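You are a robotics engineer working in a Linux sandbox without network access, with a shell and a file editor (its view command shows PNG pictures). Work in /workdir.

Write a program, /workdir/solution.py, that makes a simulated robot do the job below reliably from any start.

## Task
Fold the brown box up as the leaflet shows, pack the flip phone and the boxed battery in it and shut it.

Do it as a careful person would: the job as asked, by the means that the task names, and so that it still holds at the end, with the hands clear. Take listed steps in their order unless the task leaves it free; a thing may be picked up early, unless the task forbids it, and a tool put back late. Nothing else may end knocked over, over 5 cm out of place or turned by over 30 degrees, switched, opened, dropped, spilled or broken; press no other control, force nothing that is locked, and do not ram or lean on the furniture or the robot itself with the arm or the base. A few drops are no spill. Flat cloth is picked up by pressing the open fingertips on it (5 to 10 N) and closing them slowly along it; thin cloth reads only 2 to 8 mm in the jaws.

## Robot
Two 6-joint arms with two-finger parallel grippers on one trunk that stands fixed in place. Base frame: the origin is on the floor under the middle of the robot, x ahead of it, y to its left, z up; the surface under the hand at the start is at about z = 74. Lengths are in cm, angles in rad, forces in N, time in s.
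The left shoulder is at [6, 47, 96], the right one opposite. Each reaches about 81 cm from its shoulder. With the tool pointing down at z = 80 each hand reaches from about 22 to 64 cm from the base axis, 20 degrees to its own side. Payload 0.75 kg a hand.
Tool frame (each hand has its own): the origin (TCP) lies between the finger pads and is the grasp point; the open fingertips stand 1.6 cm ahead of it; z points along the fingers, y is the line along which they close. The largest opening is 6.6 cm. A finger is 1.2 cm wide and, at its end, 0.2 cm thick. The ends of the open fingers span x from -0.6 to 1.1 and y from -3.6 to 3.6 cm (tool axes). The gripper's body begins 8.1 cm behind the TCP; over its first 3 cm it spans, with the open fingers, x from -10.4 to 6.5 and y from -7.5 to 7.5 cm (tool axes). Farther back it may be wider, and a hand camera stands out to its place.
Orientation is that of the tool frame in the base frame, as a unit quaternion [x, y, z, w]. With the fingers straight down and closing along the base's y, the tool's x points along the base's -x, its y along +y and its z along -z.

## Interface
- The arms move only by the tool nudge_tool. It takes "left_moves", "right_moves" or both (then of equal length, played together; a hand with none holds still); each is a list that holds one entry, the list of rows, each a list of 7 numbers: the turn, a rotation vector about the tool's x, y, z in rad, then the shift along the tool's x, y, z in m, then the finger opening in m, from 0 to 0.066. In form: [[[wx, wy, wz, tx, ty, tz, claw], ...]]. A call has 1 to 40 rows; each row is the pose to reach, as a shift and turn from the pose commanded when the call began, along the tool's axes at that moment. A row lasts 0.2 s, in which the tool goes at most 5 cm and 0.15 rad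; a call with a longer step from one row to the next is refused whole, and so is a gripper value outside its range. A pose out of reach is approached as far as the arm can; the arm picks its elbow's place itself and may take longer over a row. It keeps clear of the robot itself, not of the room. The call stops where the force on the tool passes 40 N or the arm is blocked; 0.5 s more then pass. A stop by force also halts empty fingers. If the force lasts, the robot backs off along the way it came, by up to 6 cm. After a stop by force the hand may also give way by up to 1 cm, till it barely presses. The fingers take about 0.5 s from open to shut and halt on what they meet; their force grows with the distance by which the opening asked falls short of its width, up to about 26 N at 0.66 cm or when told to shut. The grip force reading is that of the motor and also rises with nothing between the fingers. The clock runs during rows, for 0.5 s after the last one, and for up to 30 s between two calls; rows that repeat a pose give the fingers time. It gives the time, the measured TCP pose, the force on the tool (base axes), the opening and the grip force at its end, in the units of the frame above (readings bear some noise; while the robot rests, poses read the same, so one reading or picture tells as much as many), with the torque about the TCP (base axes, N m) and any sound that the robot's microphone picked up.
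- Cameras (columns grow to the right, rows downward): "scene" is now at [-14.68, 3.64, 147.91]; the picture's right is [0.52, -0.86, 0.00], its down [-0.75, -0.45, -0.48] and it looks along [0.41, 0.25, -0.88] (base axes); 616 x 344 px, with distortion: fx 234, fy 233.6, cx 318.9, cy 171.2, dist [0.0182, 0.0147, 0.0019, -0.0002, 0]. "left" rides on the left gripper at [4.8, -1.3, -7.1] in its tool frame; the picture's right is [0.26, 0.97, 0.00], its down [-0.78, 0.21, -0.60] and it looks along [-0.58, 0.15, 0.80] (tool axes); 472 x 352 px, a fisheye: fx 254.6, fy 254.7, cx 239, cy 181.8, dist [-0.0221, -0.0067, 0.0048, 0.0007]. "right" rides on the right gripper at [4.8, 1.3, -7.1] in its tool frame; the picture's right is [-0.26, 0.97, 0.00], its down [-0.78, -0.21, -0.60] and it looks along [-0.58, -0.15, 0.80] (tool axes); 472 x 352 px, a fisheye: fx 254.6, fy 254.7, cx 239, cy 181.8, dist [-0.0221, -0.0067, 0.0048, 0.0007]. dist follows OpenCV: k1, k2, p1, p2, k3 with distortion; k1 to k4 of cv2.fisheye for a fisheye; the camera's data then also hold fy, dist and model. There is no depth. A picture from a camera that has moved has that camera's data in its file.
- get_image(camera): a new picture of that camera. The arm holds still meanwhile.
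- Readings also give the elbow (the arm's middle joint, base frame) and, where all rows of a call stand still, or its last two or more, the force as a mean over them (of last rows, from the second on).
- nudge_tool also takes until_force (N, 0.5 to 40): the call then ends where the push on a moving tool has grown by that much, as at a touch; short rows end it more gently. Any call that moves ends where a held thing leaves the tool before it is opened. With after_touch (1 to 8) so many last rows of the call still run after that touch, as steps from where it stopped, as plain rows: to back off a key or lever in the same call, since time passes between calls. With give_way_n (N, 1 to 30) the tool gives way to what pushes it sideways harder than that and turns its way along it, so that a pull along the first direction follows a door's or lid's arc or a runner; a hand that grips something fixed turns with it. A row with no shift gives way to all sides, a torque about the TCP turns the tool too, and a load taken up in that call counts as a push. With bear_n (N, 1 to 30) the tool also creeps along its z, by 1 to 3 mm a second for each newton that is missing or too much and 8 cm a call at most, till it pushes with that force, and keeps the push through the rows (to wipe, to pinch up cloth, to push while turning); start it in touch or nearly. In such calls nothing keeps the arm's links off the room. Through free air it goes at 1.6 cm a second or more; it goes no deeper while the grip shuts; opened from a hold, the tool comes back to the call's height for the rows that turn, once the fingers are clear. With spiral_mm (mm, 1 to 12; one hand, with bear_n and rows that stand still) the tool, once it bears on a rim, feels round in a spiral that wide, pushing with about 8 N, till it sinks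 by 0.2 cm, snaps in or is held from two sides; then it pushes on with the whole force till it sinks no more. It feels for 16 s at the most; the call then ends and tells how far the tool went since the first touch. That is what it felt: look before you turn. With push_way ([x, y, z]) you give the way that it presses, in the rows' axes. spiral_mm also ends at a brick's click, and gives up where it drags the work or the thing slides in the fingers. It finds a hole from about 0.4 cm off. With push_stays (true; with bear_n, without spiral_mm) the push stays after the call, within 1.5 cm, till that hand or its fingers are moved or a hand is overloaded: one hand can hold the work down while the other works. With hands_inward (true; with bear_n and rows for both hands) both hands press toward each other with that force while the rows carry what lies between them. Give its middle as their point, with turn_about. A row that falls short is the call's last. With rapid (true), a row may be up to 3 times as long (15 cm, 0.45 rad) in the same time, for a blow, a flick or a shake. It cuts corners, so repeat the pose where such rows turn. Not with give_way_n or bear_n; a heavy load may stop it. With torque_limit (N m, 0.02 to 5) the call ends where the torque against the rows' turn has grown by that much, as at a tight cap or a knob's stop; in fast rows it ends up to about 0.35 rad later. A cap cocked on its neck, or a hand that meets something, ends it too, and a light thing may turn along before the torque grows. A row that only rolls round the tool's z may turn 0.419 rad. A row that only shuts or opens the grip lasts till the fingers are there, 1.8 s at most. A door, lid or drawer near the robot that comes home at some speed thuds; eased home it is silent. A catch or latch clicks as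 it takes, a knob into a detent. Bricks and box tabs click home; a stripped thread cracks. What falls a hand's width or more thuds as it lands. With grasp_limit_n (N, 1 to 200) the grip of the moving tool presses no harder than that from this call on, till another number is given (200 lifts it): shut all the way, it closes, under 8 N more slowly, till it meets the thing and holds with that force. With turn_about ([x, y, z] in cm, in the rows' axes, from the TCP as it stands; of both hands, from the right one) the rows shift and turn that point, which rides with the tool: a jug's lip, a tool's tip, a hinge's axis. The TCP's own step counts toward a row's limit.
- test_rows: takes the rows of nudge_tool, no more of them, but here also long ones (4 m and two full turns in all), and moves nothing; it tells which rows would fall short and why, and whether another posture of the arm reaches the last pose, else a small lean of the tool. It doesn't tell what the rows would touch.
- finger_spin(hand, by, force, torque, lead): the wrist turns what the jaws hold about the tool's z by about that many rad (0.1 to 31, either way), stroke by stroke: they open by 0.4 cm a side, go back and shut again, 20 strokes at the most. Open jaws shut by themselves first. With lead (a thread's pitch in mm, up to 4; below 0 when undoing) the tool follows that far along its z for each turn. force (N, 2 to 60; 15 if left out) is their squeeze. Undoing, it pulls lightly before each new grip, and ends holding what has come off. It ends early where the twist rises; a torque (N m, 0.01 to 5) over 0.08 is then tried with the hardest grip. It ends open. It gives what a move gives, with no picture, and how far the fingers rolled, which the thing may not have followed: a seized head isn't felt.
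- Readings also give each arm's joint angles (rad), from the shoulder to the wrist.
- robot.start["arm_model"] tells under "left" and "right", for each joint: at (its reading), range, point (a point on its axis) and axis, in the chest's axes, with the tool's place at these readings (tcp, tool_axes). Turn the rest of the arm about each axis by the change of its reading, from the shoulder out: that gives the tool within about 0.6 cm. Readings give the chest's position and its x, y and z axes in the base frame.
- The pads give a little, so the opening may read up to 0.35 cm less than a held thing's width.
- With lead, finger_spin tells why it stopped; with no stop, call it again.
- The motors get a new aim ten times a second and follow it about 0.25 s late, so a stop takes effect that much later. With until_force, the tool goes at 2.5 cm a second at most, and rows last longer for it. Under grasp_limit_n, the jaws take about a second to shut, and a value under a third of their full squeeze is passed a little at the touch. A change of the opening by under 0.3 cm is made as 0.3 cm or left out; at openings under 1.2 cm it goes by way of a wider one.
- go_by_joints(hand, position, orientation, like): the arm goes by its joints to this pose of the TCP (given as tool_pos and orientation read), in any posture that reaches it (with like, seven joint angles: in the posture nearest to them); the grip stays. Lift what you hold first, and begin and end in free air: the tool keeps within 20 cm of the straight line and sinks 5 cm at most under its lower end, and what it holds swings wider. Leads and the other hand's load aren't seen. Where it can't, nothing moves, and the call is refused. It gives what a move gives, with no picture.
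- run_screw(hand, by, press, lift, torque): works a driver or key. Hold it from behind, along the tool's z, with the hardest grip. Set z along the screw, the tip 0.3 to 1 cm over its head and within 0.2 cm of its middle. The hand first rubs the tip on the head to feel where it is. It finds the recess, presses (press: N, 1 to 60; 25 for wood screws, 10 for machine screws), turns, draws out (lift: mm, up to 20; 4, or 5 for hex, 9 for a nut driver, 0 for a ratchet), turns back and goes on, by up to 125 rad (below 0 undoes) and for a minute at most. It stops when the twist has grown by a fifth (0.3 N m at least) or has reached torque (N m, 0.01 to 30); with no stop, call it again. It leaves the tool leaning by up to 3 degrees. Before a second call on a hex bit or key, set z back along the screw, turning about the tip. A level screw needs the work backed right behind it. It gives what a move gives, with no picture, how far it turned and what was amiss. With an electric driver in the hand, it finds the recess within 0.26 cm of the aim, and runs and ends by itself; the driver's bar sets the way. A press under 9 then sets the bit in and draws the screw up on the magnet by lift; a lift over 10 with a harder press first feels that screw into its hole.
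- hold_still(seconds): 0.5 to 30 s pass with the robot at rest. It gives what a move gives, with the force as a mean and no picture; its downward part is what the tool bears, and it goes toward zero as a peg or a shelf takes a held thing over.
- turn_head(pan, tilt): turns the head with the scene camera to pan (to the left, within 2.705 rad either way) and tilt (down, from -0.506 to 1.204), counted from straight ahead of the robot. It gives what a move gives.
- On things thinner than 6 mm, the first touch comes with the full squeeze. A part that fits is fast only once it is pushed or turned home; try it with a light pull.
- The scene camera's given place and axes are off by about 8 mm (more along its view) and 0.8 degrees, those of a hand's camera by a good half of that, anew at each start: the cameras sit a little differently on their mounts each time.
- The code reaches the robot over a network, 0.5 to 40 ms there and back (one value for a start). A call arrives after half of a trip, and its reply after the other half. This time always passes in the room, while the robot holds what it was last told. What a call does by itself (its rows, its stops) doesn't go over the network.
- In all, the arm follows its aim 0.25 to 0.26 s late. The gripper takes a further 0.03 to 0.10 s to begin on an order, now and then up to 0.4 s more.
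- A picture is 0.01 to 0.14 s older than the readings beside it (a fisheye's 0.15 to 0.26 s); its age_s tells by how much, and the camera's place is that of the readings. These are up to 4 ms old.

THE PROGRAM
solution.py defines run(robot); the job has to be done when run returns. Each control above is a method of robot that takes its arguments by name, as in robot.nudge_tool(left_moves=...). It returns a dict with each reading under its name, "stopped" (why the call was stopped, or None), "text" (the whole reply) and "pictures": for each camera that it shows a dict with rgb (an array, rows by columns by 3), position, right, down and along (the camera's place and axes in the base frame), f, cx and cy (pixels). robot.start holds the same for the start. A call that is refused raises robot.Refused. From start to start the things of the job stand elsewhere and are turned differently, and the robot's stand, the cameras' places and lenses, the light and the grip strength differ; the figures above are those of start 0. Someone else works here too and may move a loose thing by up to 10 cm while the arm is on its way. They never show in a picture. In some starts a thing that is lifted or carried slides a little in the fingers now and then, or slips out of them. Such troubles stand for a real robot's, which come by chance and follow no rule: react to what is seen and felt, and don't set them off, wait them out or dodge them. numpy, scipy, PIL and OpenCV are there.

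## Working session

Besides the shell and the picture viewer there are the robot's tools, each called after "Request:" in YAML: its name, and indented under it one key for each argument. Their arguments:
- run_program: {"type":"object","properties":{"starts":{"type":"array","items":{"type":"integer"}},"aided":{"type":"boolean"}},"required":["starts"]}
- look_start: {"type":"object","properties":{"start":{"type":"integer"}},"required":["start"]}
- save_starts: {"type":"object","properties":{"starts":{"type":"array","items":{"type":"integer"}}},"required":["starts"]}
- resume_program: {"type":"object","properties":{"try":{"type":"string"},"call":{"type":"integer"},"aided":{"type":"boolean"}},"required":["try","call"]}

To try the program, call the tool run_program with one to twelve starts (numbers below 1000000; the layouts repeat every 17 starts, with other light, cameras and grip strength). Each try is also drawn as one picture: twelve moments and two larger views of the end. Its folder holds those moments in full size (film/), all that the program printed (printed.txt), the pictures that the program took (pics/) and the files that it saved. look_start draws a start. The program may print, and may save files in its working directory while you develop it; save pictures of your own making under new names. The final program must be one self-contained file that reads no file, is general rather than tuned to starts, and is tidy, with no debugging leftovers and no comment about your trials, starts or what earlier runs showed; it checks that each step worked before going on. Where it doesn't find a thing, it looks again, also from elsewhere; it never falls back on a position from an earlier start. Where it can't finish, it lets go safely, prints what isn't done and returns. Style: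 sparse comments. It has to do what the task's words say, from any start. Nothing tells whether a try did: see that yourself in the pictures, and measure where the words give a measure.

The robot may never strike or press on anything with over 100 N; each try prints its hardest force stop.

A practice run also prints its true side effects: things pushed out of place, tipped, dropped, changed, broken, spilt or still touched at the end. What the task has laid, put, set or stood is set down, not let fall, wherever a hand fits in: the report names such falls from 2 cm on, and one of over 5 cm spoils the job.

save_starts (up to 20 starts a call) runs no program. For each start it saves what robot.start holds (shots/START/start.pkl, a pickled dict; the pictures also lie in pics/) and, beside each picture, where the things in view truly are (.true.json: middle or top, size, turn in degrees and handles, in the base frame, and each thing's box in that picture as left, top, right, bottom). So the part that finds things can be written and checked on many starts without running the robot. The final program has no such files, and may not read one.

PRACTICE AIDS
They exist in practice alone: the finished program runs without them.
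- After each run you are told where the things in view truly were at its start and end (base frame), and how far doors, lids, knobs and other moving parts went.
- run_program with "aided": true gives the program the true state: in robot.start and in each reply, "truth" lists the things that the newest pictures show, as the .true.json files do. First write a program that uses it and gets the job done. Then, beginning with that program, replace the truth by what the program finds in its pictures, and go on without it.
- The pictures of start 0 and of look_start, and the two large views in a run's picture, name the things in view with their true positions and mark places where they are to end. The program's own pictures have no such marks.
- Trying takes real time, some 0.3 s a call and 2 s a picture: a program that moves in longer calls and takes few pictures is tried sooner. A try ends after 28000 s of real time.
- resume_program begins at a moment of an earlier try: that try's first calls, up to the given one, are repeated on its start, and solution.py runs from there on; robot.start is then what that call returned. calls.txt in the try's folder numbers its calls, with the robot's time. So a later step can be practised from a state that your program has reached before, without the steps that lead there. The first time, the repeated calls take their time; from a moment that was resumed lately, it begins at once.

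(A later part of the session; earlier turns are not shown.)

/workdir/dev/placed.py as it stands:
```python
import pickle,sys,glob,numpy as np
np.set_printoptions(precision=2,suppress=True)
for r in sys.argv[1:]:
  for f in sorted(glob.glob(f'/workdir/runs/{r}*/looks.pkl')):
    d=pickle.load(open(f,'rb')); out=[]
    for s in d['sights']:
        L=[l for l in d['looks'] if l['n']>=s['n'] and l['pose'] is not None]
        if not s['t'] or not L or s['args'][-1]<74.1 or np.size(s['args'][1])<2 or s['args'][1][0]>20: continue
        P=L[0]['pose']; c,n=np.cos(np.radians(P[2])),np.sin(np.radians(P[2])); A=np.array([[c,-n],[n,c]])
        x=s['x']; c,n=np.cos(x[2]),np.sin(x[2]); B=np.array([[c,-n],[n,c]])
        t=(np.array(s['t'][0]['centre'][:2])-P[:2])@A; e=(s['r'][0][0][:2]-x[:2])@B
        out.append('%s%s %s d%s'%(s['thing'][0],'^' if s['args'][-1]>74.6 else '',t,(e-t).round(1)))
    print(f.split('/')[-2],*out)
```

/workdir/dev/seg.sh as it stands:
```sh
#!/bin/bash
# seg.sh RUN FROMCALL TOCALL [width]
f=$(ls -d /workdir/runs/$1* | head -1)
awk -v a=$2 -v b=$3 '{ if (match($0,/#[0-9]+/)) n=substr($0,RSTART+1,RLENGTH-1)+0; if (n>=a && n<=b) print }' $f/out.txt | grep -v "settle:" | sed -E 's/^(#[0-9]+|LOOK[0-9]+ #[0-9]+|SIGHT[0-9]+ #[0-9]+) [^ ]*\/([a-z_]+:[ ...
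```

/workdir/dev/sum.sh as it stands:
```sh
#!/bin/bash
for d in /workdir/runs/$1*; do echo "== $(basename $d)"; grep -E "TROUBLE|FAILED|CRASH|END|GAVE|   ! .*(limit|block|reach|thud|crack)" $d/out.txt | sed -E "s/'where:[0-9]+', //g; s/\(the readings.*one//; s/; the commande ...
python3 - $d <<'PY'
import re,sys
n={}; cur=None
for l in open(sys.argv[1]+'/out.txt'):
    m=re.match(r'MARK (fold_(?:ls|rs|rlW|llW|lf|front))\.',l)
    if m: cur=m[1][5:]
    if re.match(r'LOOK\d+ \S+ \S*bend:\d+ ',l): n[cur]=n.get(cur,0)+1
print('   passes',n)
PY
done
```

Request:
run_program:
  starts: [35,36,37,38,39,41,43,45]
  aided: true

```text
start 35: the program ran to its end; ended at 1090 s after 742 calls; force stops 0; side effects: none; picture: runs/059_start35/film.png
truly, at the start (base frame, cm): brown box middle [37.2, 15.3, 74.1], turned -103.0 degrees; flip phone middle [48.8, 40.7, 74.9], turned 165.0 degrees; brown box inside top [37.3, 15.3, 74.3], turned -103.0 degrees; boxed battery middle [45.6, -14.4, 74.8], turned -53.0 degrees; brown box left front ear middle [31.9, 28.1, 74.1], turned to -0.0 degrees (shut 90.0, open 0.0); brown box left side middle [39.7, 26.3, 74.1], turned to 0.0 degrees (shut 90.0, open 0.0); brown box right front ear middle [26.8, 6.1, 74.1], turned to -0.0 degrees (shut 90.0, open 0.0); brown box right side middle [34.6, 4.3, 74.1], turned to 0.0 degrees (shut 90.0, open 0.0); brown box right back ear middle [42.2, 2.6, 74.1], turned to 0.0 degrees (shut 90.0, open 0.0); brown box left back ear middle [47.2, 24.6, 74.1], turned to 0.0 degrees (shut 90.0, open 0.0); brown box wall top middle [27.1, 17.6, 74.1], turned to -0.0 degrees (shut 90.0, open 0.0); brown box front wall middle [29.5, 17.1, 74.1], turned to -0.0 degrees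 (shut 90.0, open 0.0); brown box inner wall middle [24.7, 18.2, 74.1], turned to -0.0 degrees (shut 90.0, open 0.0); brown box right lid wing middle [49.8, 1.9, 74.1], turned to 0.0 degrees (shut 90.0, open 0.0); brown box back wall middle [44.8, 13.6, 74.1], turned to -0.0 degrees (shut 90.0, open 0.0); brown box left lid wing middle [54.4, 21.8, 74.1], turned to 0.0 degrees (shut 90.0, open 0.0)
truly, at the end (base frame, cm): brown box inside top [38.2, 1.9, 74.3], turned -2.0 degrees; red charging lead middle [34.0, -30.9, 74.2]; red small plug middle [47.1, -27.7, 74.4], turned -90.0 degrees; brown box wall top middle [38.0, -3.6, 78.4], turned to 94.0 degrees (shut 90.0, open 0.0); brown box front wall middle [38.0, -4.0, 76.3], turned to 89.3 degrees (shut 90.0, open 0.0); brown box inner wall middle [38.0, -3.3, 76.3], turned to 85.1 degrees (shut 90.0, open 0.0); brown box lid flap middle [38.0, -2.8, 76.6], turned to 86.0 degrees (shut 90.0, open 0.0); red large plug middle [47.1, -34.1, 74.4], turned -90.0 degrees; yellow charging lead middle [34.0, -43.7, 74.2]; brown box lid middle [38.2, 2.4, 78.4], turned to 93.5 degrees (shut 90.0, open 0.0); brown box left side middle [29.0, 2.1, 76.3], turned to 89.9 degrees (shut 90.0, open 0.0); brown box left lid wing middle [29.7, 2.5, 76.9], turned to 96.5 degrees (shut 90.0, open 0.0); yellow small plug middle [47.1, -40.5, 74.4], turned -90.0 degrees; brown box right side middle [47.3, 1.4, 76.3], turned to 89.8 degrees (shut 90.0, open 0.0); brown box left back ear middle [31.7, 7.3, 76.3], turned to 89.3 degrees (shut 90.0, open 0.0); yellow large plug middle [47.1, -46.9, 74.4], turned -90.0 degrees
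truly, parts that move: brown box left front ear turns from 90 (shut) to 0 (open) degrees: -0 at the start, -27.9 to 154.2 on the way, 89.5 at the end; brown box left side turns from 90 (shut) to 0 (open) degrees: 0 at the start, -0.1 to 146.4 on the way, 89.9 at the end; brown box right front ear turns from 90 (shut) to 0 (open) degrees: -0 at the start, -21.8 to 156.8 on the way, 89.5 at the end; brown box right side turns from 90 (shut) to 0 (open) degrees: 0 at the start, 0 to 145.8 on the way, 89.8 at the end; brown box right back ear turns from 90 (shut) to 0 (open) degrees: 0 at the start, -22.2 to 156.5 on the way, 89.3 at the end; brown box left back ear turns from 90 (shut) to 0 (open) degrees: 0 at the start, -27.9 to 154.5 on the way, 89.3 at the end; brown box wall top turns from 90 (shut) to 0 (open) degrees: -0 at the start, -0.1 to 97.9 on the way, 94 at the end; brown box front wall turns from 90 (shut) to 0 (open) degrees: -0 at the start, -0.2 to 90.7 on the way, 89.3 at the end

start 36: the program ran to its end; ended at 1091 s after 744 calls; force stops 0; side effects: none; picture: runs/059_start36/film.png
truly, at the start (base frame, cm): brown box middle [34.9, 9.5, 74.1], turned -78.0 degrees; flip phone middle [29.2, 36.7, 74.9], turned -63.0 degrees; brown box inside top [35.1, 9.5, 74.3], turned -78.0 degrees; boxed battery middle [47.9, -9.3, 74.8], turned 177.0 degrees; brown box right side middle [37.3, -1.6, 74.1], turned to 0.0 degrees (shut 90.0, open 0.0); brown box right front ear middle [29.5, -3.3, 74.1], turned to -0.0 degrees (shut 90.0, open 0.0); brown box right back ear middle [44.9, 0.1, 74.1], turned to 0.0 degrees (shut 90.0, open 0.0); brown box front wall middle [27.2, 7.8, 74.1], turned to -0.0 degrees (shut 90.0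, open 0.0); brown box wall top middle [24.8, 7.3, 74.1], turned to -0.0 degrees (shut 90.0, open 0.0); brown box inner wall middle [22.4, 6.7, 74.1], turned to -0.0 degrees (shut 90.0, open 0.0); brown box back wall middle [42.5, 11.1, 74.1], turned to -0.0 degrees (shut 90.0, open 0.0); brown box right lid wing middle [52.1, 2.7, 74.1], turned to 0.0 degrees (shut 90.0, open 0.0); brown box lid middle [49.7, 12.7, 74.1], turned to -0.0 degrees (shut 90.0, open 0.0); brown box left side middle [32.5, 20.5, 74.1], turned to 0.0 degrees (shut 90.0, open 0.0); brown box left front ear middle [24.6, 18.8, 74.1], turned to -0.0 degrees (shut 90.0, open 0.0); brown box left back ear middle [40.1, 22.1, 74.1], turned to 0.0 degrees (shut 90.0, open 0.0)
truly, at the end (base frame, cm): brown box inside top [38.0, 1.8, 74.3], turned -1.0 degrees; red charging lead middle [29.0, -30.9, 74.2]; red small plug middle [42.1, -27.7, 74.4], turned -90.0 degrees; brown box wall top middle [37.9, -3.7, 78.4], turned to 94.0 degrees (shut 90.0, open 0.0); red large plug middle [42.1, -34.1, 74.4], turned -90.0 degrees; brown box left front ear middle [31.4, -3.6, 76.3], turned to 89.5 degrees (shut 90.0, open 0.0); brown box front wall middle [37.9, -4.0, 76.3], turned to 89.3 degrees (shut 90.0, open 0.0); brown box inner wall middle [37.9, -3.3, 76.3], turned to 85.1 degrees (shut 90.0, open 0.0); brown box lid flap middle [37.9, -2.9, 76.5], turned to 85.3 degrees (shut 90.0, open 0.0); yellow small plug middle [42.1, -40.5, 74.4], turned -90.0 degrees; yellow charging lead middle [29.0, -43.7, 74.2]; brown box left side middle [28.8, 1.8, 76.3], turned to 89.9 degrees (shut 90.0, open 0.0); brown box lid middle [38.0, 2.4, 78.3], turned to 94.2 degrees (shut 90.0, open 0.0); brown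 box left lid wing middle [29.5, 2.3, 76.8], turned to 98.8 degrees (shut 90.0, open 0.0); yellow large plug middle [42.1, -46.9, 74.4], turned -90.0 degrees; brown box right side middle [47.1, 1.5, 76.3], turned to 89.8 degrees (shut 90.0, open 0.0)
truly, parts that move: brown box right side turns from 90 (shut) to 0 (open) degrees: 0 at the start, 0 to 148.8 on the way, 89.8 at the end; brown box right front ear turns from 90 (shut) to 0 (open) degrees: -0 at the start, -29.6 to 158.2 on the way, 89.5 at the end; brown box right back ear turns from 90 (shut) to 0 (open) degrees: 0 at the start, -30.2 to 156.3 on the way, 89.4 at the end; brown box front wall turns from 90 (shut) to 0 (open) degrees: -0 at the start, -0.2 to 90.7 on the way, 89.3 at the end; brown box wall top turns from 90 (shut) to 0 (open) degrees: -0 at the start, -0.1 to 98 on the way, 94 at the end; brown box inner wall turns from 90 (shut) to 0 (open) degrees: -0 at the start, -0 to 109.4 on the way, 85.1 at the end; brown box back wall turns from 90 (shut) to 0 (open) degrees: -0 at the start, -0.9 to 90.6 on the way, 87.2 at the end; brown box right lid wing turns from 90 (shut) to 0 (open) degrees: 0 at the start, 0 to 161.5 on the way, 94.9 at the end

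start 37: the program ran to its end; ended at 1010 s after 699 calls; force stops 0; side effects: none; picture: runs/059_start37/film.png
truly, at the start (base frame, cm): brown box middle [36.3, 21.3, 74.1], turned -108.0 degrees; flip phone middle [39.7, 38.2, 74.9], turned -33.0 degrees; brown box inside top [36.5, 21.3, 74.3], turned -108.0 degrees; boxed battery middle [38.4, -2.6, 74.8], turned 7.0 degrees; brown box right side middle [32.9, 10.5, 74.1], turned to 0.0 degrees (shut 90.0, open 0.0); brown box right front ear middle [25.3, 13.0, 74.1], turned to -0.0 degrees (shut 90.0, open 0.0); brown box right back ear middle [40.3, 8.2, 74.1], turned to 0.0 degrees (shut 90.0, open 0.0); brown box front wall middle [28.9, 23.7, 74.1], turned to -0.0 degrees (shut 90.0, open 0.0); brown box wall top middle [26.5, 24.4, 74.1], turned to -0.0 degrees (shut 90.0, open 0.0); brown box right lid wing middle [47.9, 6.9, 74.1], turned to 0.0 degrees (shut 90.0, open 0.0); brown box inner wall middle [24.2, 25.2, 74.1], turned to -0.0 degrees (shut 90.0, open 0.0); brown box back wall middle [43.8, 18.9, 74.1], turned to -0.0 degrees (shut 90.0, open 0.0); brown box left front ear middle [32.1, 34.5, 74.1], turned to -0.0 degrees (shut 90.0, open 0.0); brown box lid middle [50.8, 16.7, 74.1], turned to -0.0 degrees (shut 90.0, open 0.0); brown box left side middle [39.8, 32.1, 74.1], turned to 0.0 degrees (shut 90.0, open 0.0); brown box left back ear middle [47.2, 29.7, 74.1], turned to 0.0 degrees (shut 90.0, open 0.0)
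truly, at the end (base frame, cm): brown box middle [36.9, 1.9, 74.1], turned -1.0 degrees; brown box inside top [36.9, 2.1, 74.3], turned -1.0 degrees; red charging lead middle [29.0, -30.9, 74.2]; red small plug middle [42.1, -27.7, 74.4], turned -90.0 degrees; brown box wall top middle [36.8, -3.4, 78.4], turned to 94.1 degrees (shut 90.0, open 0.0); red large plug middle [42.1, -34.1, 74.4], turned -90.0 degrees; brown box front wall middle [36.8, -3.7, 76.3], turned to 89.3 degrees (shut 90.0, open 0.0); brown box inner wall middle [36.8, -3.0, 76.3], turned to 84.9 degrees (shut 90.0, open 0.0); brown box lid flap middle [36.8, -2.6, 76.7], turned to 86.3 degrees (shut 90.0, open 0.0); yellow small plug middle [42.1, -40.5, 74.4], turned -90.0 degrees; brown box lid middle [36.9, 2.6, 78.4], turned to 93.1 degrees (shut 90.0, open 0.0); yellow charging lead middle [29.0, -43.7, 74.2]; brown box left lid wing middle [28.3, 2.6, 76.9], turned to 96.7 degrees (shut 90.0, open 0.0); brown box left side middle [27.7, 2.1, 76.3], turned to 90.0 degrees (shut 90.0, open 0.0); brown box right side middle [46.0, 1.8, 76.3], turned to 89.8 degrees (shut 90.0, open 0.0); yellow large plug middle [42.1, -46.9, 74.4], turned -90.0 degrees
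truly, parts that move: brown box right side turns from 90 (shut) to 0 (open) degrees: 0 at the start, 0 to 145.8 on the way, 89.8 at the end; brown box right front ear turns from 90 (shut) to 0 (open) degrees: -0 at the start, -21.7 to 156.5 on the way, 89.5 at the end; brown box right back ear turns from 90 (shut) to 0 (open) degrees: 0 at the start, -22.1 to 157.5 on the way, 89.3 at the end; brown box front wall turns from 90 (shut) to 0 (open) degrees: -0 at the start, -0.3 to 90.8 on the way, 89.3 at the end; brown box wall top turns from 90 (shut) to 0 (open) degrees: -0 at the start, -0 to 98.2 on the way, 94.1 at the end; brown box right lid wing turns from 90 (shut) to 0 (open) degrees: 0 at the start, 0 to 164.5 on the way, 96.4 at the end; brown box inner wall turns from 90 (shut) to 0 (open) degrees: -0 at the start, -1.4 to 109.8 on the way, 84.9 at the end; brown box back wall turns from 90 (shut) to 0 (open) degrees: -0 at the start, -0.5 to 90.6 on the way, 87.1 at the end

start 38: the program ran to its end; ended at 980 s after 658 calls; force stops 0; side effects: none; picture: runs/059_start38/film.png
truly, at the start (base frame, cm): brown box middle [37.0, 12.4, 74.1], turned -102.0 degrees; flip phone middle [55.0, 41.3, 74.9], turned -97.0 degrees; brown box inside top [37.2, 12.4, 74.3], turned -102.0 degrees; boxed battery middle [54.9, -14.8, 74.8], turned 162.0 degrees; brown box left front ear middle [31.4, 25.1, 74.1], turned to -0.0 degrees (shut 90.0, open 0.0); brown box left side middle [39.3, 23.5, 74.1], turned to 0.0 degrees (shut 90.0, open 0.0); brown box left back ear middle [46.9, 21.9, 74.1], turned to 0.0 degrees (shut 90.0, open 0.0); yellow large plug middle [47.1, -46.9, 74.4], turned -90.0 degrees; yellow charging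 lead middle [34.0, -43.7, 74.2]; brown box front wall middle [29.3, 14.0, 74.1], turned to -0.0 degrees (shut 90.0, open 0.0); brown box wall top middle [26.9, 14.5, 74.1], turned to -0.0 degrees (shut 90.0, open 0.0); brown box left lid wing middle [54.1, 19.4, 74.1], turned to 0.0 degrees (shut 90.0, open 0.0); brown box inner wall middle [24.5, 15.0, 74.1], turned to -0.0 degrees (shut 90.0, open 0.0); brown box back wall middle [44.7, 10.8, 74.1], turned to -0.0 degrees (shut 90.0, open 0.0); yellow small plug middle [47.1, -40.5, 74.4], turned -90.0 degrees; brown box lid middle [51.8, 9.4, 74.1], turned to -0.0 degrees (shut 90.0, open 0.0)
truly, at the end (base frame, cm): brown box inside top [36.9, 2.7, 74.3], turned -1.0 degrees; red charging lead middle [34.0, -30.9, 74.2]; brown box wall top middle [36.8, -2.8, 78.4], turned to 93.9 degrees (shut 90.0, open 0.0); red small plug middle [47.1, -27.7, 74.4], turned -90.0 degrees; brown box front wall middle [36.8, -3.1, 76.3], turned to 89.3 degrees (shut 90.0, open 0.0); brown box inner wall middle [36.8, -2.4, 76.3], turned to 85.1 degrees (shut 90.0, open 0.0); brown box lid flap middle [36.8, -2.0, 76.6], turned to 86.1 degrees (shut 90.0, open 0.0); red large plug middle [47.1, -34.1, 74.4], turned -90.0 degrees; yellow charging lead middle [34.0, -43.7, 74.2]; brown box lid middle [37.0, 3.3, 78.4], turned to 93.4 degrees (shut 90.0, open 0.0); brown box left side middle [27.8, 2.8, 76.3], turned to 90.0 degrees (shut 90.0, open 0.0); brown box left lid wing middle [28.4, 3.2, 76.9], turned to 96.2 degrees (shut 90.0, open 0.0); yellow small plug middle [47.1, -40.5, 74.4], turned -90.0 degrees; brown box right side middle [46.1, 2.3, 76.3], turned to 89.8 degrees (shut 90.0, open 0.0); brown box left back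 ear middle [30.4, 8.0, 76.3], turned to 89.3 degrees (shut 90.0, open 0.0); yellow large plug middle [47.1, -46.9, 74.4], turned -90.0 degrees
truly, parts that move: brown box left front ear turns from 90 (shut) to 0 (open) degrees: -0 at the start, -62.6 to 156.5 on the way, 89.6 at the end; brown box left side turns from 90 (shut) to 0 (open) degrees: 0 at the start, 0 to 155.6 on the way, 90 at the end; brown box left back ear turns from 90 (shut) to 0 (open) degrees: 0 at the start, -62.6 to 157.5 on the way, 89.3 at the end; brown box front wall turns from 90 (shut) to 0 (open) degrees: -0 at the start, -0.2 to 90.8 on the way, 89.3 at the end; brown box wall top turns from 90 (shut) to 0 (open) degrees: -0 at the start, -0 to 98.2 on the way, 93.9 at the end; brown box left lid wing turns from 90 (shut) to 0 (open) degrees: 0 at the start, 0 to 162.9 on the way, 96.2 at the end; brown box inner wall turns from 90 (shut) to 0 (open) degrees: -0 at the start, -0.1 to 110.4 on the way, 85.1 at the end; brown box back wall turns from 90 (shut) to 0 (open) degrees: -0 at the start, -2.3 to 90.6 on the way, 87.1 at the end

start 39: the program ran to its end; ended at 1027 s after 685 calls; force stops 0; side effects: none; picture: runs/059_start39/film.png
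truly, at the start (base frame, cm): brown box middle [38.0, 19.9, 74.1], turned -100.0 degrees; flip phone middle [53.2, 40.4, 74.9], turned 172.0 degrees; brown box inside top [38.2, 19.9, 74.3], turned -100.0 degrees; boxed battery middle [46.7, -6.5, 74.8], turned -51.0 degrees; yellow large plug middle [47.1, -46.9, 74.4], turned -90.0 degrees; yellow charging lead middle [34.0, -43.7, 74.2]; yellow small plug middle [47.1, -40.5, 74.4], turned -90.0 degrees; brown box left front ear middle [32.0, 32.4, 74.1], turned to -0.0 degrees (shut 90.0, open 0.0); brown box left side middle [39.9, 31.1, 74.1], turned to 0.0 degrees (shut 90.0, open 0.0); brown box left back ear middle [47.5, 29.7, 74.1], turned to 0.0 degrees (shut 90.0, open 0.0); red large plug middle [47.1, -34.1, 74.4], turned -90.0 degrees; brown box front wall middle [30.3, 21.3, 74.1], turned to -0.0 degrees (shut 90.0, open 0.0); brown box wall top middle [27.8, 21.7, 74.1], turned to -0.0 degrees (shut 90.0, open 0.0); brown box inner wall middle [25.4, 22.1, 74.1], turned to -0.0 degrees (shut 90.0, open 0.0); red charging lead middle [34.0, -30.9, 74.2]; brown box back wall middle [45.7, 18.6, 74.1], turned to -0.0 degrees (shut 90.0, open 0.0)
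truly, at the end (base frame, cm): brown box middle [37.6, 2.2, 74.1], turned -2.0 degrees; brown box inside top [37.6, 2.4, 74.3], turned -2.0 degrees; red charging lead middle [34.0, -30.9, 74.2]; red small plug middle [47.1, -27.7, 74.4], turned -90.0 degrees; brown box wall top middle [37.4, -3.2, 78.4], turned to 94.1 degrees (shut 90.0, open 0.0); brown box left front ear middle [31.0, -2.9, 76.3], turned to 89.5 degrees (shut 90.0, open 0.0); brown box front wall middle [37.4, -3.5, 76.3], turned to 89.3 degrees (shut 90.0, open 0.0); brown box inner wall middle [37.4, -2.8, 76.3], turned to 85.0 degrees (shut 90.0, open 0.0); brown box lid flap middle [37.4, -2.3, 76.5], turned to 85.5 degrees (shut 90.0, open 0.0); red large plug middle [47.1, -34.1, 74.4], turned -90.0 degrees; yellow charging lead middle [34.0, -43.7, 74.2]; brown box lid middle [37.6, 2.9, 78.3], turned to 93.9 degrees (shut 90.0, open 0.0); yellow small plug middle [47.1, -40.5, 74.4], turned -90.0 degrees; brown box left side middle [28.4, 2.5, 76.3], turned to 89.8 degrees (shut 90.0, open 0.0); brown box left lid wing middle [29.0, 3.0, 76.8], turned to 94.8 degrees (shut 90.0, open 0.0); brown box right side middle [46.7, 1.9, 76.3], turned to 89.9 degrees (shut 90.0, open 0.0)
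truly, parts that move: brown box left front ear turns from 90 (shut) to 0 (open) degrees: -0 at the start, -44.4 to 154.8 on the way, 89.5 at the end; brown box left side turns from 90 (shut) to 0 (open) degrees: 0 at the start, -0.1 to 150.5 on the way, 89.8 at the end; brown box left back ear turns from 90 (shut) to 0 (open) degrees: 0 at the start, -44.3 to 155.1 on the way, 89.3 at the end; brown box front wall turns from 90 (shut) to 0 (open) degrees: -0 at the start, -0.2 to 90.7 on the way, 89.3 at the end; brown box wall top turns from 90 (shut) to 0 (open) degrees: -0 at the start, -0.1 to 98.2 on the way, 94.1 at the end; brown box inner wall turns from 90 (shut) to 0 (open) degrees: -0 at the start, -1.4 to 107.9 on the way, 85 at the end; brown box back wall turns from 90 (shut) to 0 (open) degrees: -0 at the start, -0.5 to 90.6 on the way, 87.2 at the end; brown box left lid wing turns from 90 (shut) to 0 (open) degrees: 0 at the start, 0 to 162.7 on the way, 94.8 at the end

start 41: the program ran to its end; ended at 1066 s after 713 calls; force stops 1, the hardest at 40 N; side effects: none; picture: runs/059_start41/film.png
truly, at the start (base frame, cm): brown box middle [31.3, 20.6, 74.1], turned -63.0 degrees; flip phone middle [31.4, 53.1, 74.9], turned 47.0 degrees; brown box inside top [31.5, 20.7, 74.3], turned -63.0 degrees; boxed battery middle [30.8, -14.8, 74.8], turned 161.0 degrees; brown box right front ear middle [29.3, 6.9, 74.1], turned to -0.0 degrees (shut 90.0, open 0.0); brown box right side middle [36.4, 10.5, 74.1], turned to 0.0 degrees (shut 90.0, open 0.0); brown box wall top middle [22.1, 15.9, 74.1], turned to -0.0 degrees (shut 90.0, open 0.0); brown box inner wall middle [19.9, 14.8, 74.1], turned to -0.0 degrees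 (shut 90.0, open 0.0); brown box front wall middle [24.3, 17.1, 74.1], turned to -0.0 degrees (shut 90.0, open 0.0); brown box right back ear middle [43.3, 14.0, 74.1], turned to 0.0 degrees (shut 90.0, open 0.0); brown box back wall middle [38.3, 24.1, 74.1], turned to -0.0 degrees (shut 90.0, open 0.0); brown box left back ear middle [33.1, 34.2, 74.1], turned to 0.0 degrees (shut 90.0, open 0.0); brown box left lid wing middle [40.4, 36.7, 74.1], turned to 0.0 degrees (shut 90.0, open 0.0); brown box right lid wing middle [49.7, 18.4, 74.1], turned to 0.0 degrees (shut 90.0, open 0.0); brown box left front ear middle [19.0, 27.1, 74.1], turned to -0.0 degrees (shut 90.0, open 0.0); brown box left side middle [26.2, 30.7, 74.1], turned to 0.0 degrees (shut 90.0, open 0.0)
truly, at the end (base frame, cm): brown box inside top [37.6, 1.8, 74.3], turned 1.0 degrees; red charging lead middle [29.0, -25.9, 74.2]; red small plug middle [42.1, -22.7, 74.4], turned -90.0 degrees; red large plug middle [42.1, -29.1, 74.4], turned -90.0 degrees; brown box wall top middle [37.7, -3.7, 78.4], turned to 94.3 degrees (shut 90.0, open 0.0); brown box left front ear middle [31.2, -3.8, 76.3], turned to 89.5 degrees (shut 90.0, open 0.0); brown box front wall middle [37.7, -4.1, 76.3], turned to 89.3 degrees (shut 90.0, open 0.0); yellow small plug middle [42.1, -35.5, 74.4], turned -90.0 degrees; yellow charging lead middle [29.0, -38.7, 74.2]; brown box inner wall middle [37.7, -3.4, 76.3], turned to 84.7 degrees (shut 90.0, open 0.0); brown box lid flap middle [37.6, -2.9, 76.5], turned to 85.3 degrees (shut 90.0, open 0.0); brown box lid middle [37.6, 2.3, 78.3], turned to 94.1 degrees (shut 90.0, open 0.0); brown box left side middle [28.4, 1.5, 76.3], turned to 89.8 degrees (shut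 90.0, open 0.0); yellow large plug middle [42.1, -41.9, 74.4], turned -90.0 degrees; brown box left lid wing middle [28.9, 2.0, 76.8], turned to 90.7 degrees (shut 90.0, open 0.0); brown box right side middle [46.8, 1.7, 76.3], turned to 89.8 degrees (shut 90.0, open 0.0)
truly, parts that move: brown box right front ear turns from 90 (shut) to 0 (open) degrees: -0 at the start, -27.2 to 156.3 on the way, 89.5 at the end; brown box right side turns from 90 (shut) to 0 (open) degrees: 0 at the start, 0 to 147.7 on the way, 89.8 at the end; brown box wall top turns from 90 (shut) to 0 (open) degrees: -0 at the start, -0.1 to 98.6 on the way, 94.3 at the end; brown box inner wall turns from 90 (shut) to 0 (open) degrees: -0 at the start, -1.2 to 108.9 on the way, 84.7 at the end; brown box front wall turns from 90 (shut) to 0 (open) degrees: -0 at the start, -0.2 to 90.7 on the way, 89.3 at the end; brown box right back ear turns from 90 (shut) to 0 (open) degrees: 0 at the start, -27.7 to 157.1 on the way, 89.3 at the end; brown box back wall turns from 90 (shut) to 0 (open) degrees: -0 at the start, -0.5 to 90.6 on the way, 87.2 at the end; brown box left back ear turns from 90 (shut) to 0 (open) degrees: 0 at the start, -27.9 to 155.1 on the way, 89.4 at the end

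start 43: the program ran to its end; ended at 1136 s after 796 calls; force stops 0; side effects: none; picture: runs/059_start43/film.png
truly, at the start (base frame, cm): brown box middle [37.4, 13.7, 74.1], turned -103.0 degrees; flip phone middle [49.8, 35.9, 74.9], turned -149.0 degrees; brown box inside top [37.6, 13.7, 74.3], turned -103.0 degrees; boxed battery middle [41.2, -11.1, 74.8], turned 177.0 degrees; brown box right side middle [34.8, 2.7, 74.1], turned to 0.0 degrees (shut 90.0, open 0.0); brown box right back ear middle [42.4, 0.9, 74.1], turned to 0.0 degrees (shut 90.0, open 0.0); brown box right front ear middle [27.0, 4.5, 74.1], turned to -0.0 degrees (shut 90.0, open 0.0); brown box right lid wing middle [50.0, 0.2, 74.1], turned to 0.0 degrees (shut 90.0, open 0.0); brown box back wall middle [45.0, 11.9, 74.1], turned to -0.0 degrees (shut 90.0, open 0.0); brown box front wall middle [29.8, 15.5, 74.1], turned to -0.0 degrees (shut 90.0, open 0.0); brown box wall top middle [27.4, 16.1, 74.1], turned to -0.0 degrees (shut 90.0, open 0.0); brown box lid middle [52.1, 10.3, 74.1], turned to -0.0 degrees (shut 90.0, open 0.0); brown box inner wall middle [25.0, 16.6, 74.1], turned to -0.0 degrees (shut 90.0, open 0.0); brown box lid flap middle [58.8, 8.7, 74.1], turned to 0.0 degrees (shut 90.0, open 0.0); brown box left side middle [40.0, 24.7, 74.1], turned to 0.0 degrees (shut 90.0, open 0.0); brown box left back ear middle [47.5, 22.9, 74.1], turned to 0.0 degrees (shut 90.0, open 0.0)
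truly, at the end (base frame, cm): brown box inside top [38.1, 2.2, 74.3], turned 1.0 degrees; red charging lead middle [34.0, -30.9, 74.2]; brown box wall top middle [38.1, -3.3, 78.4], turned to 94.1 degrees (shut 90.0, open 0.0); red small plug middle [47.1, -27.7, 74.4], turned -90.0 degrees; brown box left front ear middle [31.7, -3.3, 76.3], turned to 89.5 degrees (shut 90.0, open 0.0); brown box front wall middle [38.1, -3.6, 76.3], turned to 89.3 degrees (shut 90.0, open 0.0); brown box inner wall middle [38.1, -2.9, 76.3], turned to 84.9 degrees (shut 90.0, open 0.0); brown box lid flap middle [38.1, -2.5, 76.6], turned to 85.7 degrees (shut 90.0, open 0.0); red large plug middle [47.1, -34.1, 74.4], turned -90.0 degrees; yellow charging lead middle [34.0, -43.7, 74.2]; brown box left side middle [28.9, 2.0, 76.3], turned to 89.8 degrees (shut 90.0, open 0.0); brown box lid middle [38.1, 2.8, 78.4], turned to 93.8 degrees (shut 90.0, open 0.0); brown box left lid wing middle [29.4, 2.5, 76.8], turned to 90.9 degrees (shut 90.0, open 0.0); yellow small plug middle [47.1, -40.5, 74.4], turned -90.0 degrees; brown box right side middle [47.2, 2.2, 76.3], turned to 89.8 degrees (shut 90.0, open 0.0); brown box left back ear middle [31.3, 7.3, 76.3], turned to 89.3 degrees (shut 90.0, open 0.0)
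truly, parts that move: brown box right side turns from 90 (shut) to 0 (open) degrees: 0 at the start, 0 to 147.2 on the way, 89.8 at the end; brown box right back ear turns from 90 (shut) to 0 (open) degrees: 0 at the start, -26.1 to 156.4 on the way, 89.3 at the end; brown box right front ear turns from 90 (shut) to 0 (open) degrees: -0 at the start, -25.7 to 155.8 on the way, 89.5 at the end; brown box right lid wing turns from 90 (shut) to 0 (open) degrees: 0 at the start, 0 to 158.6 on the way, 93.6 at the end; brown box back wall turns from 90 (shut) to 0 (open) degrees: -0 at the start, -0.8 to 90.6 on the way, 87.1 at the end; brown box front wall turns from 90 (shut) to 0 (open) degrees: -0 at the start, -0.2 to 90.7 on the way, 89.3 at the end; brown box wall top turns from 90 (shut) to 0 (open) degrees: -0 at the start, -0.1 to 98 on the way, 94.1 at the end; brown box lid turns from 90 (shut) to 0 (open) degrees: -0 at the start, -1.2 to 94.6 on the way, 93.8 at the end

start 45: the program ran to its end; ended at 975 s after 648 calls; force stops 0; side effects: none; picture: runs/059_start45/film.png
truly, at the start (base frame, cm): brown box middle [32.4, 19.1, 74.1], turned -87.0 degrees; flip phone middle [45.8, 41.0, 74.9], turned -152.0 degrees; brown box inside top [32.6, 19.1, 74.3], turned -87.0 degrees; boxed battery middle [39.5, -3.8, 74.8], turned -12.0 degrees; brown box right front ear middle [25.0, 7.3, 74.1], turned to -0.0 degrees (shut 90.0, open 0.0); brown box right side middle [33.0, 7.8, 74.1], turned to 0.0 degrees (shut 90.0, open 0.0); brown box right back ear middle [40.8, 8.2, 74.1], turned to 0.0 degrees (shut 90.0, open 0.0); brown box front wall middle [24.6, 18.6, 74.1], turned to -0.0 degrees (shut 90.0, open 0.0);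 brown box wall top middle [22.1, 18.5, 74.1], turned to -0.0 degrees (shut 90.0, open 0.0); brown box inner wall middle [19.7, 18.4, 74.1], turned to -0.0 degrees (shut 90.0, open 0.0); brown box back wall middle [40.2, 19.5, 74.1], turned to -0.0 degrees (shut 90.0, open 0.0); brown box right lid wing middle [48.3, 9.7, 74.1], turned to 0.0 degrees (shut 90.0, open 0.0); brown box left side middle [31.8, 30.4, 74.1], turned to 0.0 degrees (shut 90.0, open 0.0); brown box left back ear middle [39.5, 30.8, 74.1], turned to 0.0 degrees (shut 90.0, open 0.0); brown box left front ear middle [23.8, 29.9, 74.1], turned to -0.0 degrees (shut 90.0, open 0.0); brown box left lid wing middle [47.2, 30.1, 74.1], turned to 0.0 degrees (shut 90.0, open 0.0)
truly, at the end (base frame, cm): brown box inside top [37.9, 1.6, 74.3], turned 0.0 degrees; red charging lead middle [29.0, -25.9, 74.2]; red small plug middle [42.1, -22.7, 74.4], turned -90.0 degrees; red large plug middle [42.1, -29.1, 74.4], turned -90.0 degrees; brown box wall top middle [37.9, -3.9, 78.4], turned to 93.9 degrees (shut 90.0, open 0.0); brown box left front ear middle [31.4, -3.9, 76.3], turned to 89.5 degrees (shut 90.0, open 0.0); yellow small plug middle [42.1, -35.5, 74.4], turned -90.0 degrees; brown box front wall middle [37.9, -4.2, 76.3], turned to 89.3 degrees (shut 90.0, open 0.0); yellow charging lead middle [29.0, -38.7, 74.2]; brown box inner wall middle [37.9, -3.5, 76.3], turned to 85.1 degrees (shut 90.0, open 0.0); brown box lid flap middle [37.9, -3.1, 76.4], turned to 85.0 degrees (shut 90.0, open 0.0); yellow large plug middle [42.1, -41.9, 74.4], turned -90.0 degrees; brown box lid middle [37.9, 2.2, 78.3], turned to 94.5 degrees (shut 90.0, open 0.0); brown box left side middle [28.8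, 1.5, 76.3], turned to 89.9 degrees (shut 90.0, open 0.0); brown box left lid wing middle [29.4, 2.0, 76.7], turned to 96.6 degrees (shut 90.0, open 0.0); brown box right side middle [47.1, 1.4, 76.3], turned to 89.8 degrees (shut 90.0, open 0.0)
truly, parts that move: brown box right front ear turns from 90 (shut) to 0 (open) degrees: -0 at the start, -24.2 to 157.4 on the way, 89.5 at the end; brown box right side turns from 90 (shut) to 0 (open) degrees: 0 at the start, 0 to 146.7 on the way, 89.8 at the end; brown box right back ear turns from 90 (shut) to 0 (open) degrees: 0 at the start, -24.6 to 156.3 on the way, 89.3 at the end; brown box front wall turns from 90 (shut) to 0 (open) degrees: -0 at the start, -0.3 to 90.7 on the way, 89.3 at the end; brown box wall top turns from 90 (shut) to 0 (open) degrees: -0 at the start, -0.1 to 98.5 on the way, 93.9 at the end; brown box inner wall turns from 90 (shut) to 0 (open) degrees: -0 at the start, -0.3 to 109.7 on the way, 85.1 at the end; brown box back wall turns from 90 (shut) to 0 (open) degrees: -0 at the start, -0.4 to 90.6 on the way, 87.2 at the end; brown box right lid wing turns from 90 (shut) to 0 (open) degrees: 0 at the start, 0 to 160.9 on the way, 94.4 at the end
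```

```bash
cd /workdir; cp -r src dev/src_059; dev/sum.sh 059 200 6; python3 dev/placed.py 059
```

```text
059_start35 b^ [ 0.14 -4.6 ] d[-0.1  0.1] b [ 0.18 -4.7 ] d[ 0.  -0.5] f^ [0.44 3.21] d[-0.   0.1] f [0.27 1.9 ] d[-0.1  0.1]
059_start36 b^ [ 0.24 -4.59] d[-0.3  0.2] b [ 0.32 -4.41] d[-0.3 -1. ] f^ [0.66 3.69] d[-0.2 -0.1] f [0.24 2.2 ] d[-0.1  0.1]
059_start37 b^ [ 0.56 -4.68] d[0.1 0.2] b [ 0.69 -4.89] d[ 0.  -0.4] f^ [0.44 3.51] d[-0.1 -0.2] f [0.06 2.5 ] d[ 0.  -0.1]
059_start38 b^ [ 0.26 -4.49] d[-0.2  0.2] b [ 0.88 -4.79] d[-0.2 -0.3] f^ [0.34 3.61] d[-0.2 -0.2] f [0.16 2.2 ] d[0.1 0. ]
059_start39 b^ [ 0.27 -4.99] d[0.2 0.3] b [ 0.28 -4.8 ] d[ 0.1 -0.5] f^ [0.44 3.41] d[ 0.1 -0.1] f [0.17 2.  ] d[0.  0.1]
059_start41 b^ [ 0.26 -4.69] d[-0.1  0.3] b [ 0.82 -4.62] d[-0.2 -0.7] f^ [0.26 3.7 ] d[-0.  -0.1] f [0.43 1.99] d[0.1 0.2]
059_start43 b^ [ 0.08 -4.6 ] d[0.1 0.1] b [ 0.02 -4.5 ] d[ 0.  -0.7] f^ [0.46 3.39] d[-0.2 -0.1] f [0.23 1.7 ] d[-0.1  0.1]
059_start45 b^ [ 0.26 -4.59] d[-0.2  0.1] b [ 0.4 -4.6] d[ 0.  -0.8] f^ [0.3 3.5] d[ 0.  -0.2] f [0.1 2.1] d[ 0.1 -0.1]bash: dev/sum.sh: Permission denied
```

View /workdir/runs/059_start41/film.png

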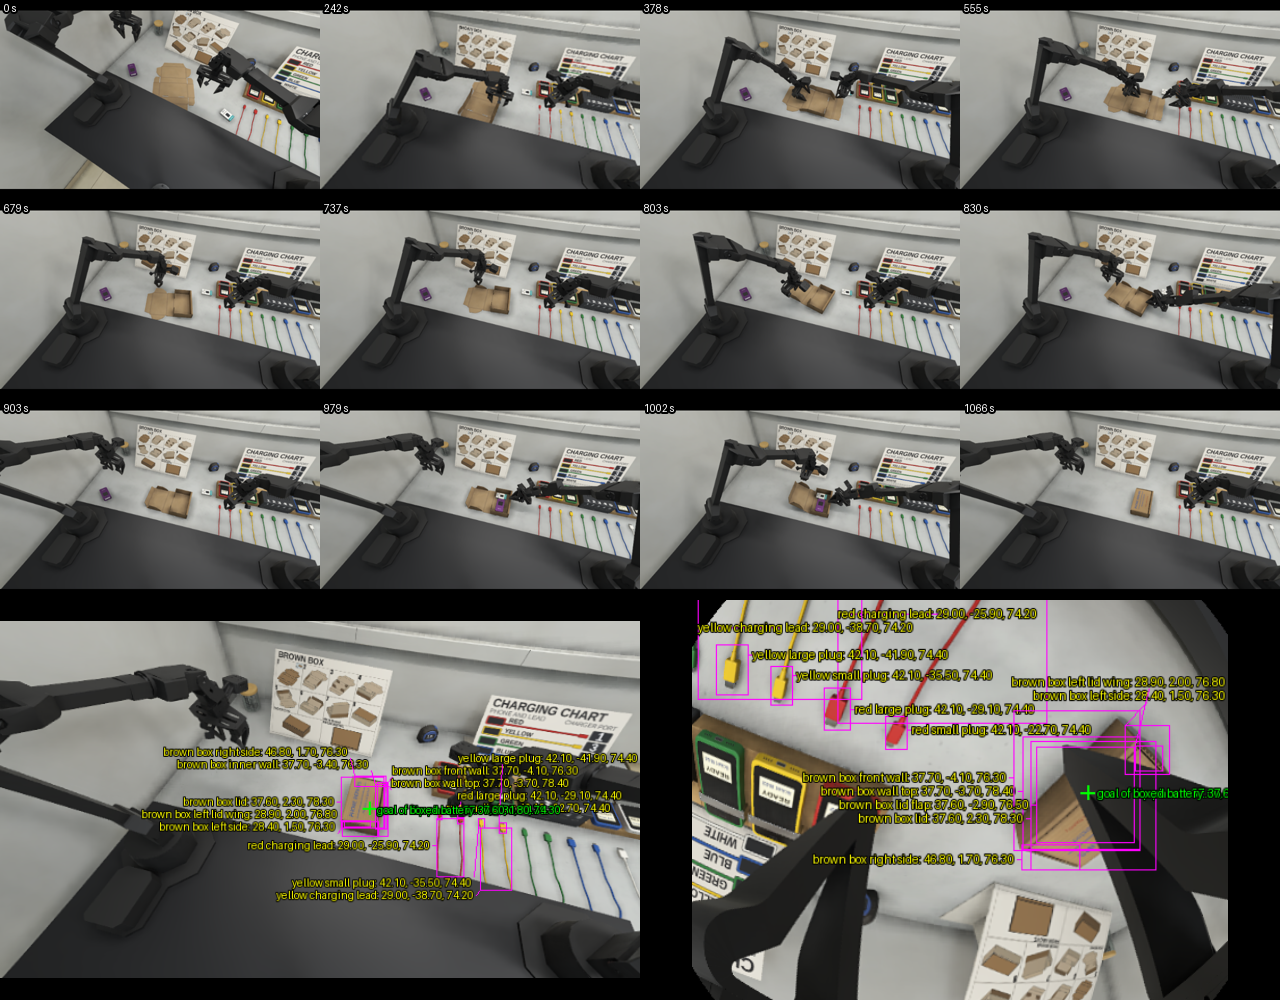

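```bash
cd /workdir && bash dev/sum.sh 059 210 7
```

```text
== 059_start35
END t=1090 {lfe: 90, ls: 90, rfe: 90, rs: 90, rbe: 89, lbe: 89, wt: 94, fw: 89, iw: 85, rlW: 96, bw: 87, llW: 96, l: 94, lf: 86}
   passes {'ls': 5, 'rs': 6, 'front': 2, 'rlW': 5, 'llW': 3, 'lf': 4}
== 059_start36
END t=1091 {rs: 90, rfe: 90, rbe: 89, fw: 89, wt: 94, iw: 85, bw: 87, rlW: 95, l: 94, ls: 90, lfe: 90, lbe: 89, llW: 99, lf: 85}
   passes {'ls': 4, 'rs': 6, 'front': 2, 'rlW': 5, 'llW': 4, 'lf': 2}
== 059_start37
END t=1010 {rs: 90, rfe: 90, rbe: 89, fw: 89, wt: 94, rlW: 96, iw: 85, bw: 87, lfe: 90, l: 93, ls: 90, lbe: 89, llW: 97, lf: 86}
   passes {'ls': 5, 'rs': 4, 'front': 3, 'rlW': 3, 'llW': 3, 'lf': 3}
== 059_start38
END t=980 {lfe: 90, ls: 90, lbe: 89, fw: 89, wt: 94, llW: 96, iw: 85, bw: 87, l: 93, rs: 90, rbe: 89, rfe: 90, rlW: 97, lf: 86}
   passes {'ls': 4, 'rs': 6, 'front': 2, 'rlW': 3, 'llW': 3, 'lf': 3}
== 059_start39
TROUBLE #50 the boxed battery is not where it should be [clear_table:1608, set_aside:1600, take:1541, sight:1523]
END t=1027 {lfe: 90, ls: 90, lbe: 89, fw: 89, wt: 94, iw: 85, bw: 87, llW: 95, l: 94, rs: 90, rbe: 89, rfe: 90, rlW: 95, lf: 86}
   passes {'ls': 4, 'rs': 6, 'front': 3, 'rlW': 3, 'llW': 3, 'lf': 3}
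== 059_start41
   ! #441 stopped in row 2 (left hand): the force on the tool passed its limit at 40 N 
TROUBLE #441 stopped in row 2 (left hand): the force on the tool passed its limit at 40 N  [fold_lid_flaps:1252, fold:1242, bend:1201, path:215]
END t=1066 {rfe: 90, rs: 90, wt: 94, iw: 85, fw: 89, rbe: 89, bw: 87, lbe: 89, llW: 91, rlW: 95, lfe: 90, ls: 90, l: 94, lf: 85}
   passes {'ls': 3, 'rs': 6, 'front': 3, 'rlW': 4, 'llW': 3, 'lf': 3}
== 059_start43
LOOK93 #672 647/move_box:1133/carry_box:1109/approach:1028 FAILED [0.4  0.97] dpose [ 0.5  0.5 -0.6] wt=94(-3.1) iw=85(+3.1)
END t=1136 {rs: 90, rbe: 89, rfe: 90, rlW: 94, bw: 87, fw: 89, wt: 94, l: 94, iw: 85, lf: 86, ls: 90, lbe: 89, lfe: 90, llW: 91}
   passes {'ls': 6, 'rs': 5, 'front': 3, 'rlW': 5, 'llW': 3, 'lf': 3}
== 059_start45
END t=975 {rfe: 90, rs: 90, rbe: 89, fw: 89, wt: 94, iw: 85, bw: 87, rlW: 94, ls: 90, lbe: 89, lfe: 90, llW: 97, l: 94, lf: 85}
   passes {'ls': 4, 'rs': 5, 'front': 3, 'rlW': 3, 'llW': 3, 'lf': 3}
```

```bash
cd /workdir && dev/seg.sh 059_start41 432 446 190; echo; dev/seg.sh 059_start43 664 680 220; python3 dev/looks.py 059_start43 93,94,95 post
```

```text
#432 bend:1201 l [16.2 -6.5 0.3] e [0 -0.3 0.1] g5.54 F [15 -1 15] box[39.8 2.6 94 ]
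#433 bend:1208 l [15.5 -5.3 0.3] e [-0.7 1.4 -0 ] g4.90 F [6 2 10] rlW=4 box[38.4 2 95 ]
#434 bend:1210 l [15.5 -5.1 0 ] e [-0.7 1.6 -0.3] g3.81 F [-3 -3 16] box[38.7 1.8 95 ]
#435 bend:1226 l [16.3 -5.7 6.6] e [0.1 -0.1 0.1] g6.56 F [-2 0 -5] box[38.4 2.2 96 ]
LOOK65 #437 bend:1229 ok [0.94 1 ] dpose [0.3 -0.1 -0.4] rlW=4(-0.3)
MARK move_box.16 437 t=648
#438 bend:1197 l [16.2 -6.3 1.6] e [-0 -0.1 0.2] g6.56 F [2 -0 2] 
#440 bend:1199 l [16.5 -5.9 0.3] e [0.3 0.2 0 ] g6.46 F [-4 2 21] 
 ! #441 stopped in row 2 (left hand): the force on the tool passed its limit at 40 N (the readings are from after the stop); the commanded pose is now the measured one
#441 bend:1201 l [16.2 -9.5 1.8] e [0 0 0] g5.41 F [2 0 -0] rlW=6
TROUBLE #441 stopped in row 2 (left hand): the force on the tool passed its limit at 40 N (the readings are from after the stop); the commanded pose is now the measured one ['where:1900', 'f
#442 withdraw:1788 l [16.2 -9.5 1.8] e [0 0 -0] g5.34 F [7 -4 2] 
#443 withdraw:1789 l [16.2 -9.4 1.8] e [0 0.1 -0 ] g6.59 F [3 -3 3] box[38.2 2 97 ]
#444 withdraw:1790 l [16.1 -9.5 10.5] e [-0 0.1 -0.3] g6.59 F [-1 1 -4] 
#445 travel:236 l [16.2 -9.5 11.7] e [0 0.2 -0.3] g6.59 F [1 0 -5] 
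#446 travel:248 l [38.1 0.2 23 ] e [0 0.2 0.1] g6.59 F [6 -2 2] 

#665 bend:1226 l [18.1 0 6.1] e [0 0 -0.4] g6.59 F [-0 -0 -5] lf=66
LOOK92 #667 bend:1229 ok [1 0.99] dpose [0.2 -0 -0.5] wt=94(-3.0) iw=85(+3.1) lf=66(+0.1)
#668 travel:236 r [-5.2 -0.3 10.8] e [0.2 0.1 -0.5] g0.00 F [-1 -0 -5] box[39 2 72]
#669 travel:248 r [-26 -0.4 18.9] e [-0.3 0.1 0 ] g6.59 F [4 5 -1] 
MARK pack_things.0 669 t=961
MARK move_box.28 669 t=961
#670 travel:248 l [-0.1 9 8.4] e [-0.1 -0.2 0.1] g6.59 F [-3 8 1] 
LOOK93 #672 approach:1028 FAILED [0.4 0.97] dpose [0.5 0.5 -0.6] wt=94(-3.1) iw=85(+3.1)
LOOK94 #672 find_box:1022 ok [0.98] dpose [0.1 -0.1 -0.7] wt=94(-3.1) iw=85(+3.1)
LOOK95 #672 approach:1028 ok [1 0.98] dpose [0.2 -0.1 -0.7] wt=94(-3.1) iw=85(+3.1)
#673 carry_box:1110 l [-0.1 9.1 6.9] e [-0.1 -0.1 -0 ] g4.46 F [-5 8 2] 
#676 carry_box:1112 l [0 9.2 3.9] e [0 -0 0.1] g4.46 F [2 -1 3] 
#677 carry_box:1113 l [0 9.2 3.8] e [0 0 0.1] g0.22 F [-0 2 5] 
#678 carry_box:1117 l [-2.2 10.6 4.2] e [-0.1 -0.1 0.1] g0.22 F [1 0 1] box[37.4 3 88 ] TILT1
#679 carry_box:1118 l [-2.3 10.6 3.9] e [-0.2 -0.1 0.2] g3.49 F [-1 3 3] box[37.5 2.8 89 ]
#680 carry_box:1119 l [-2 10.9 8.2] e [0.1 0.1 -0.1] g6.59 F [0 1 -4] 
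```

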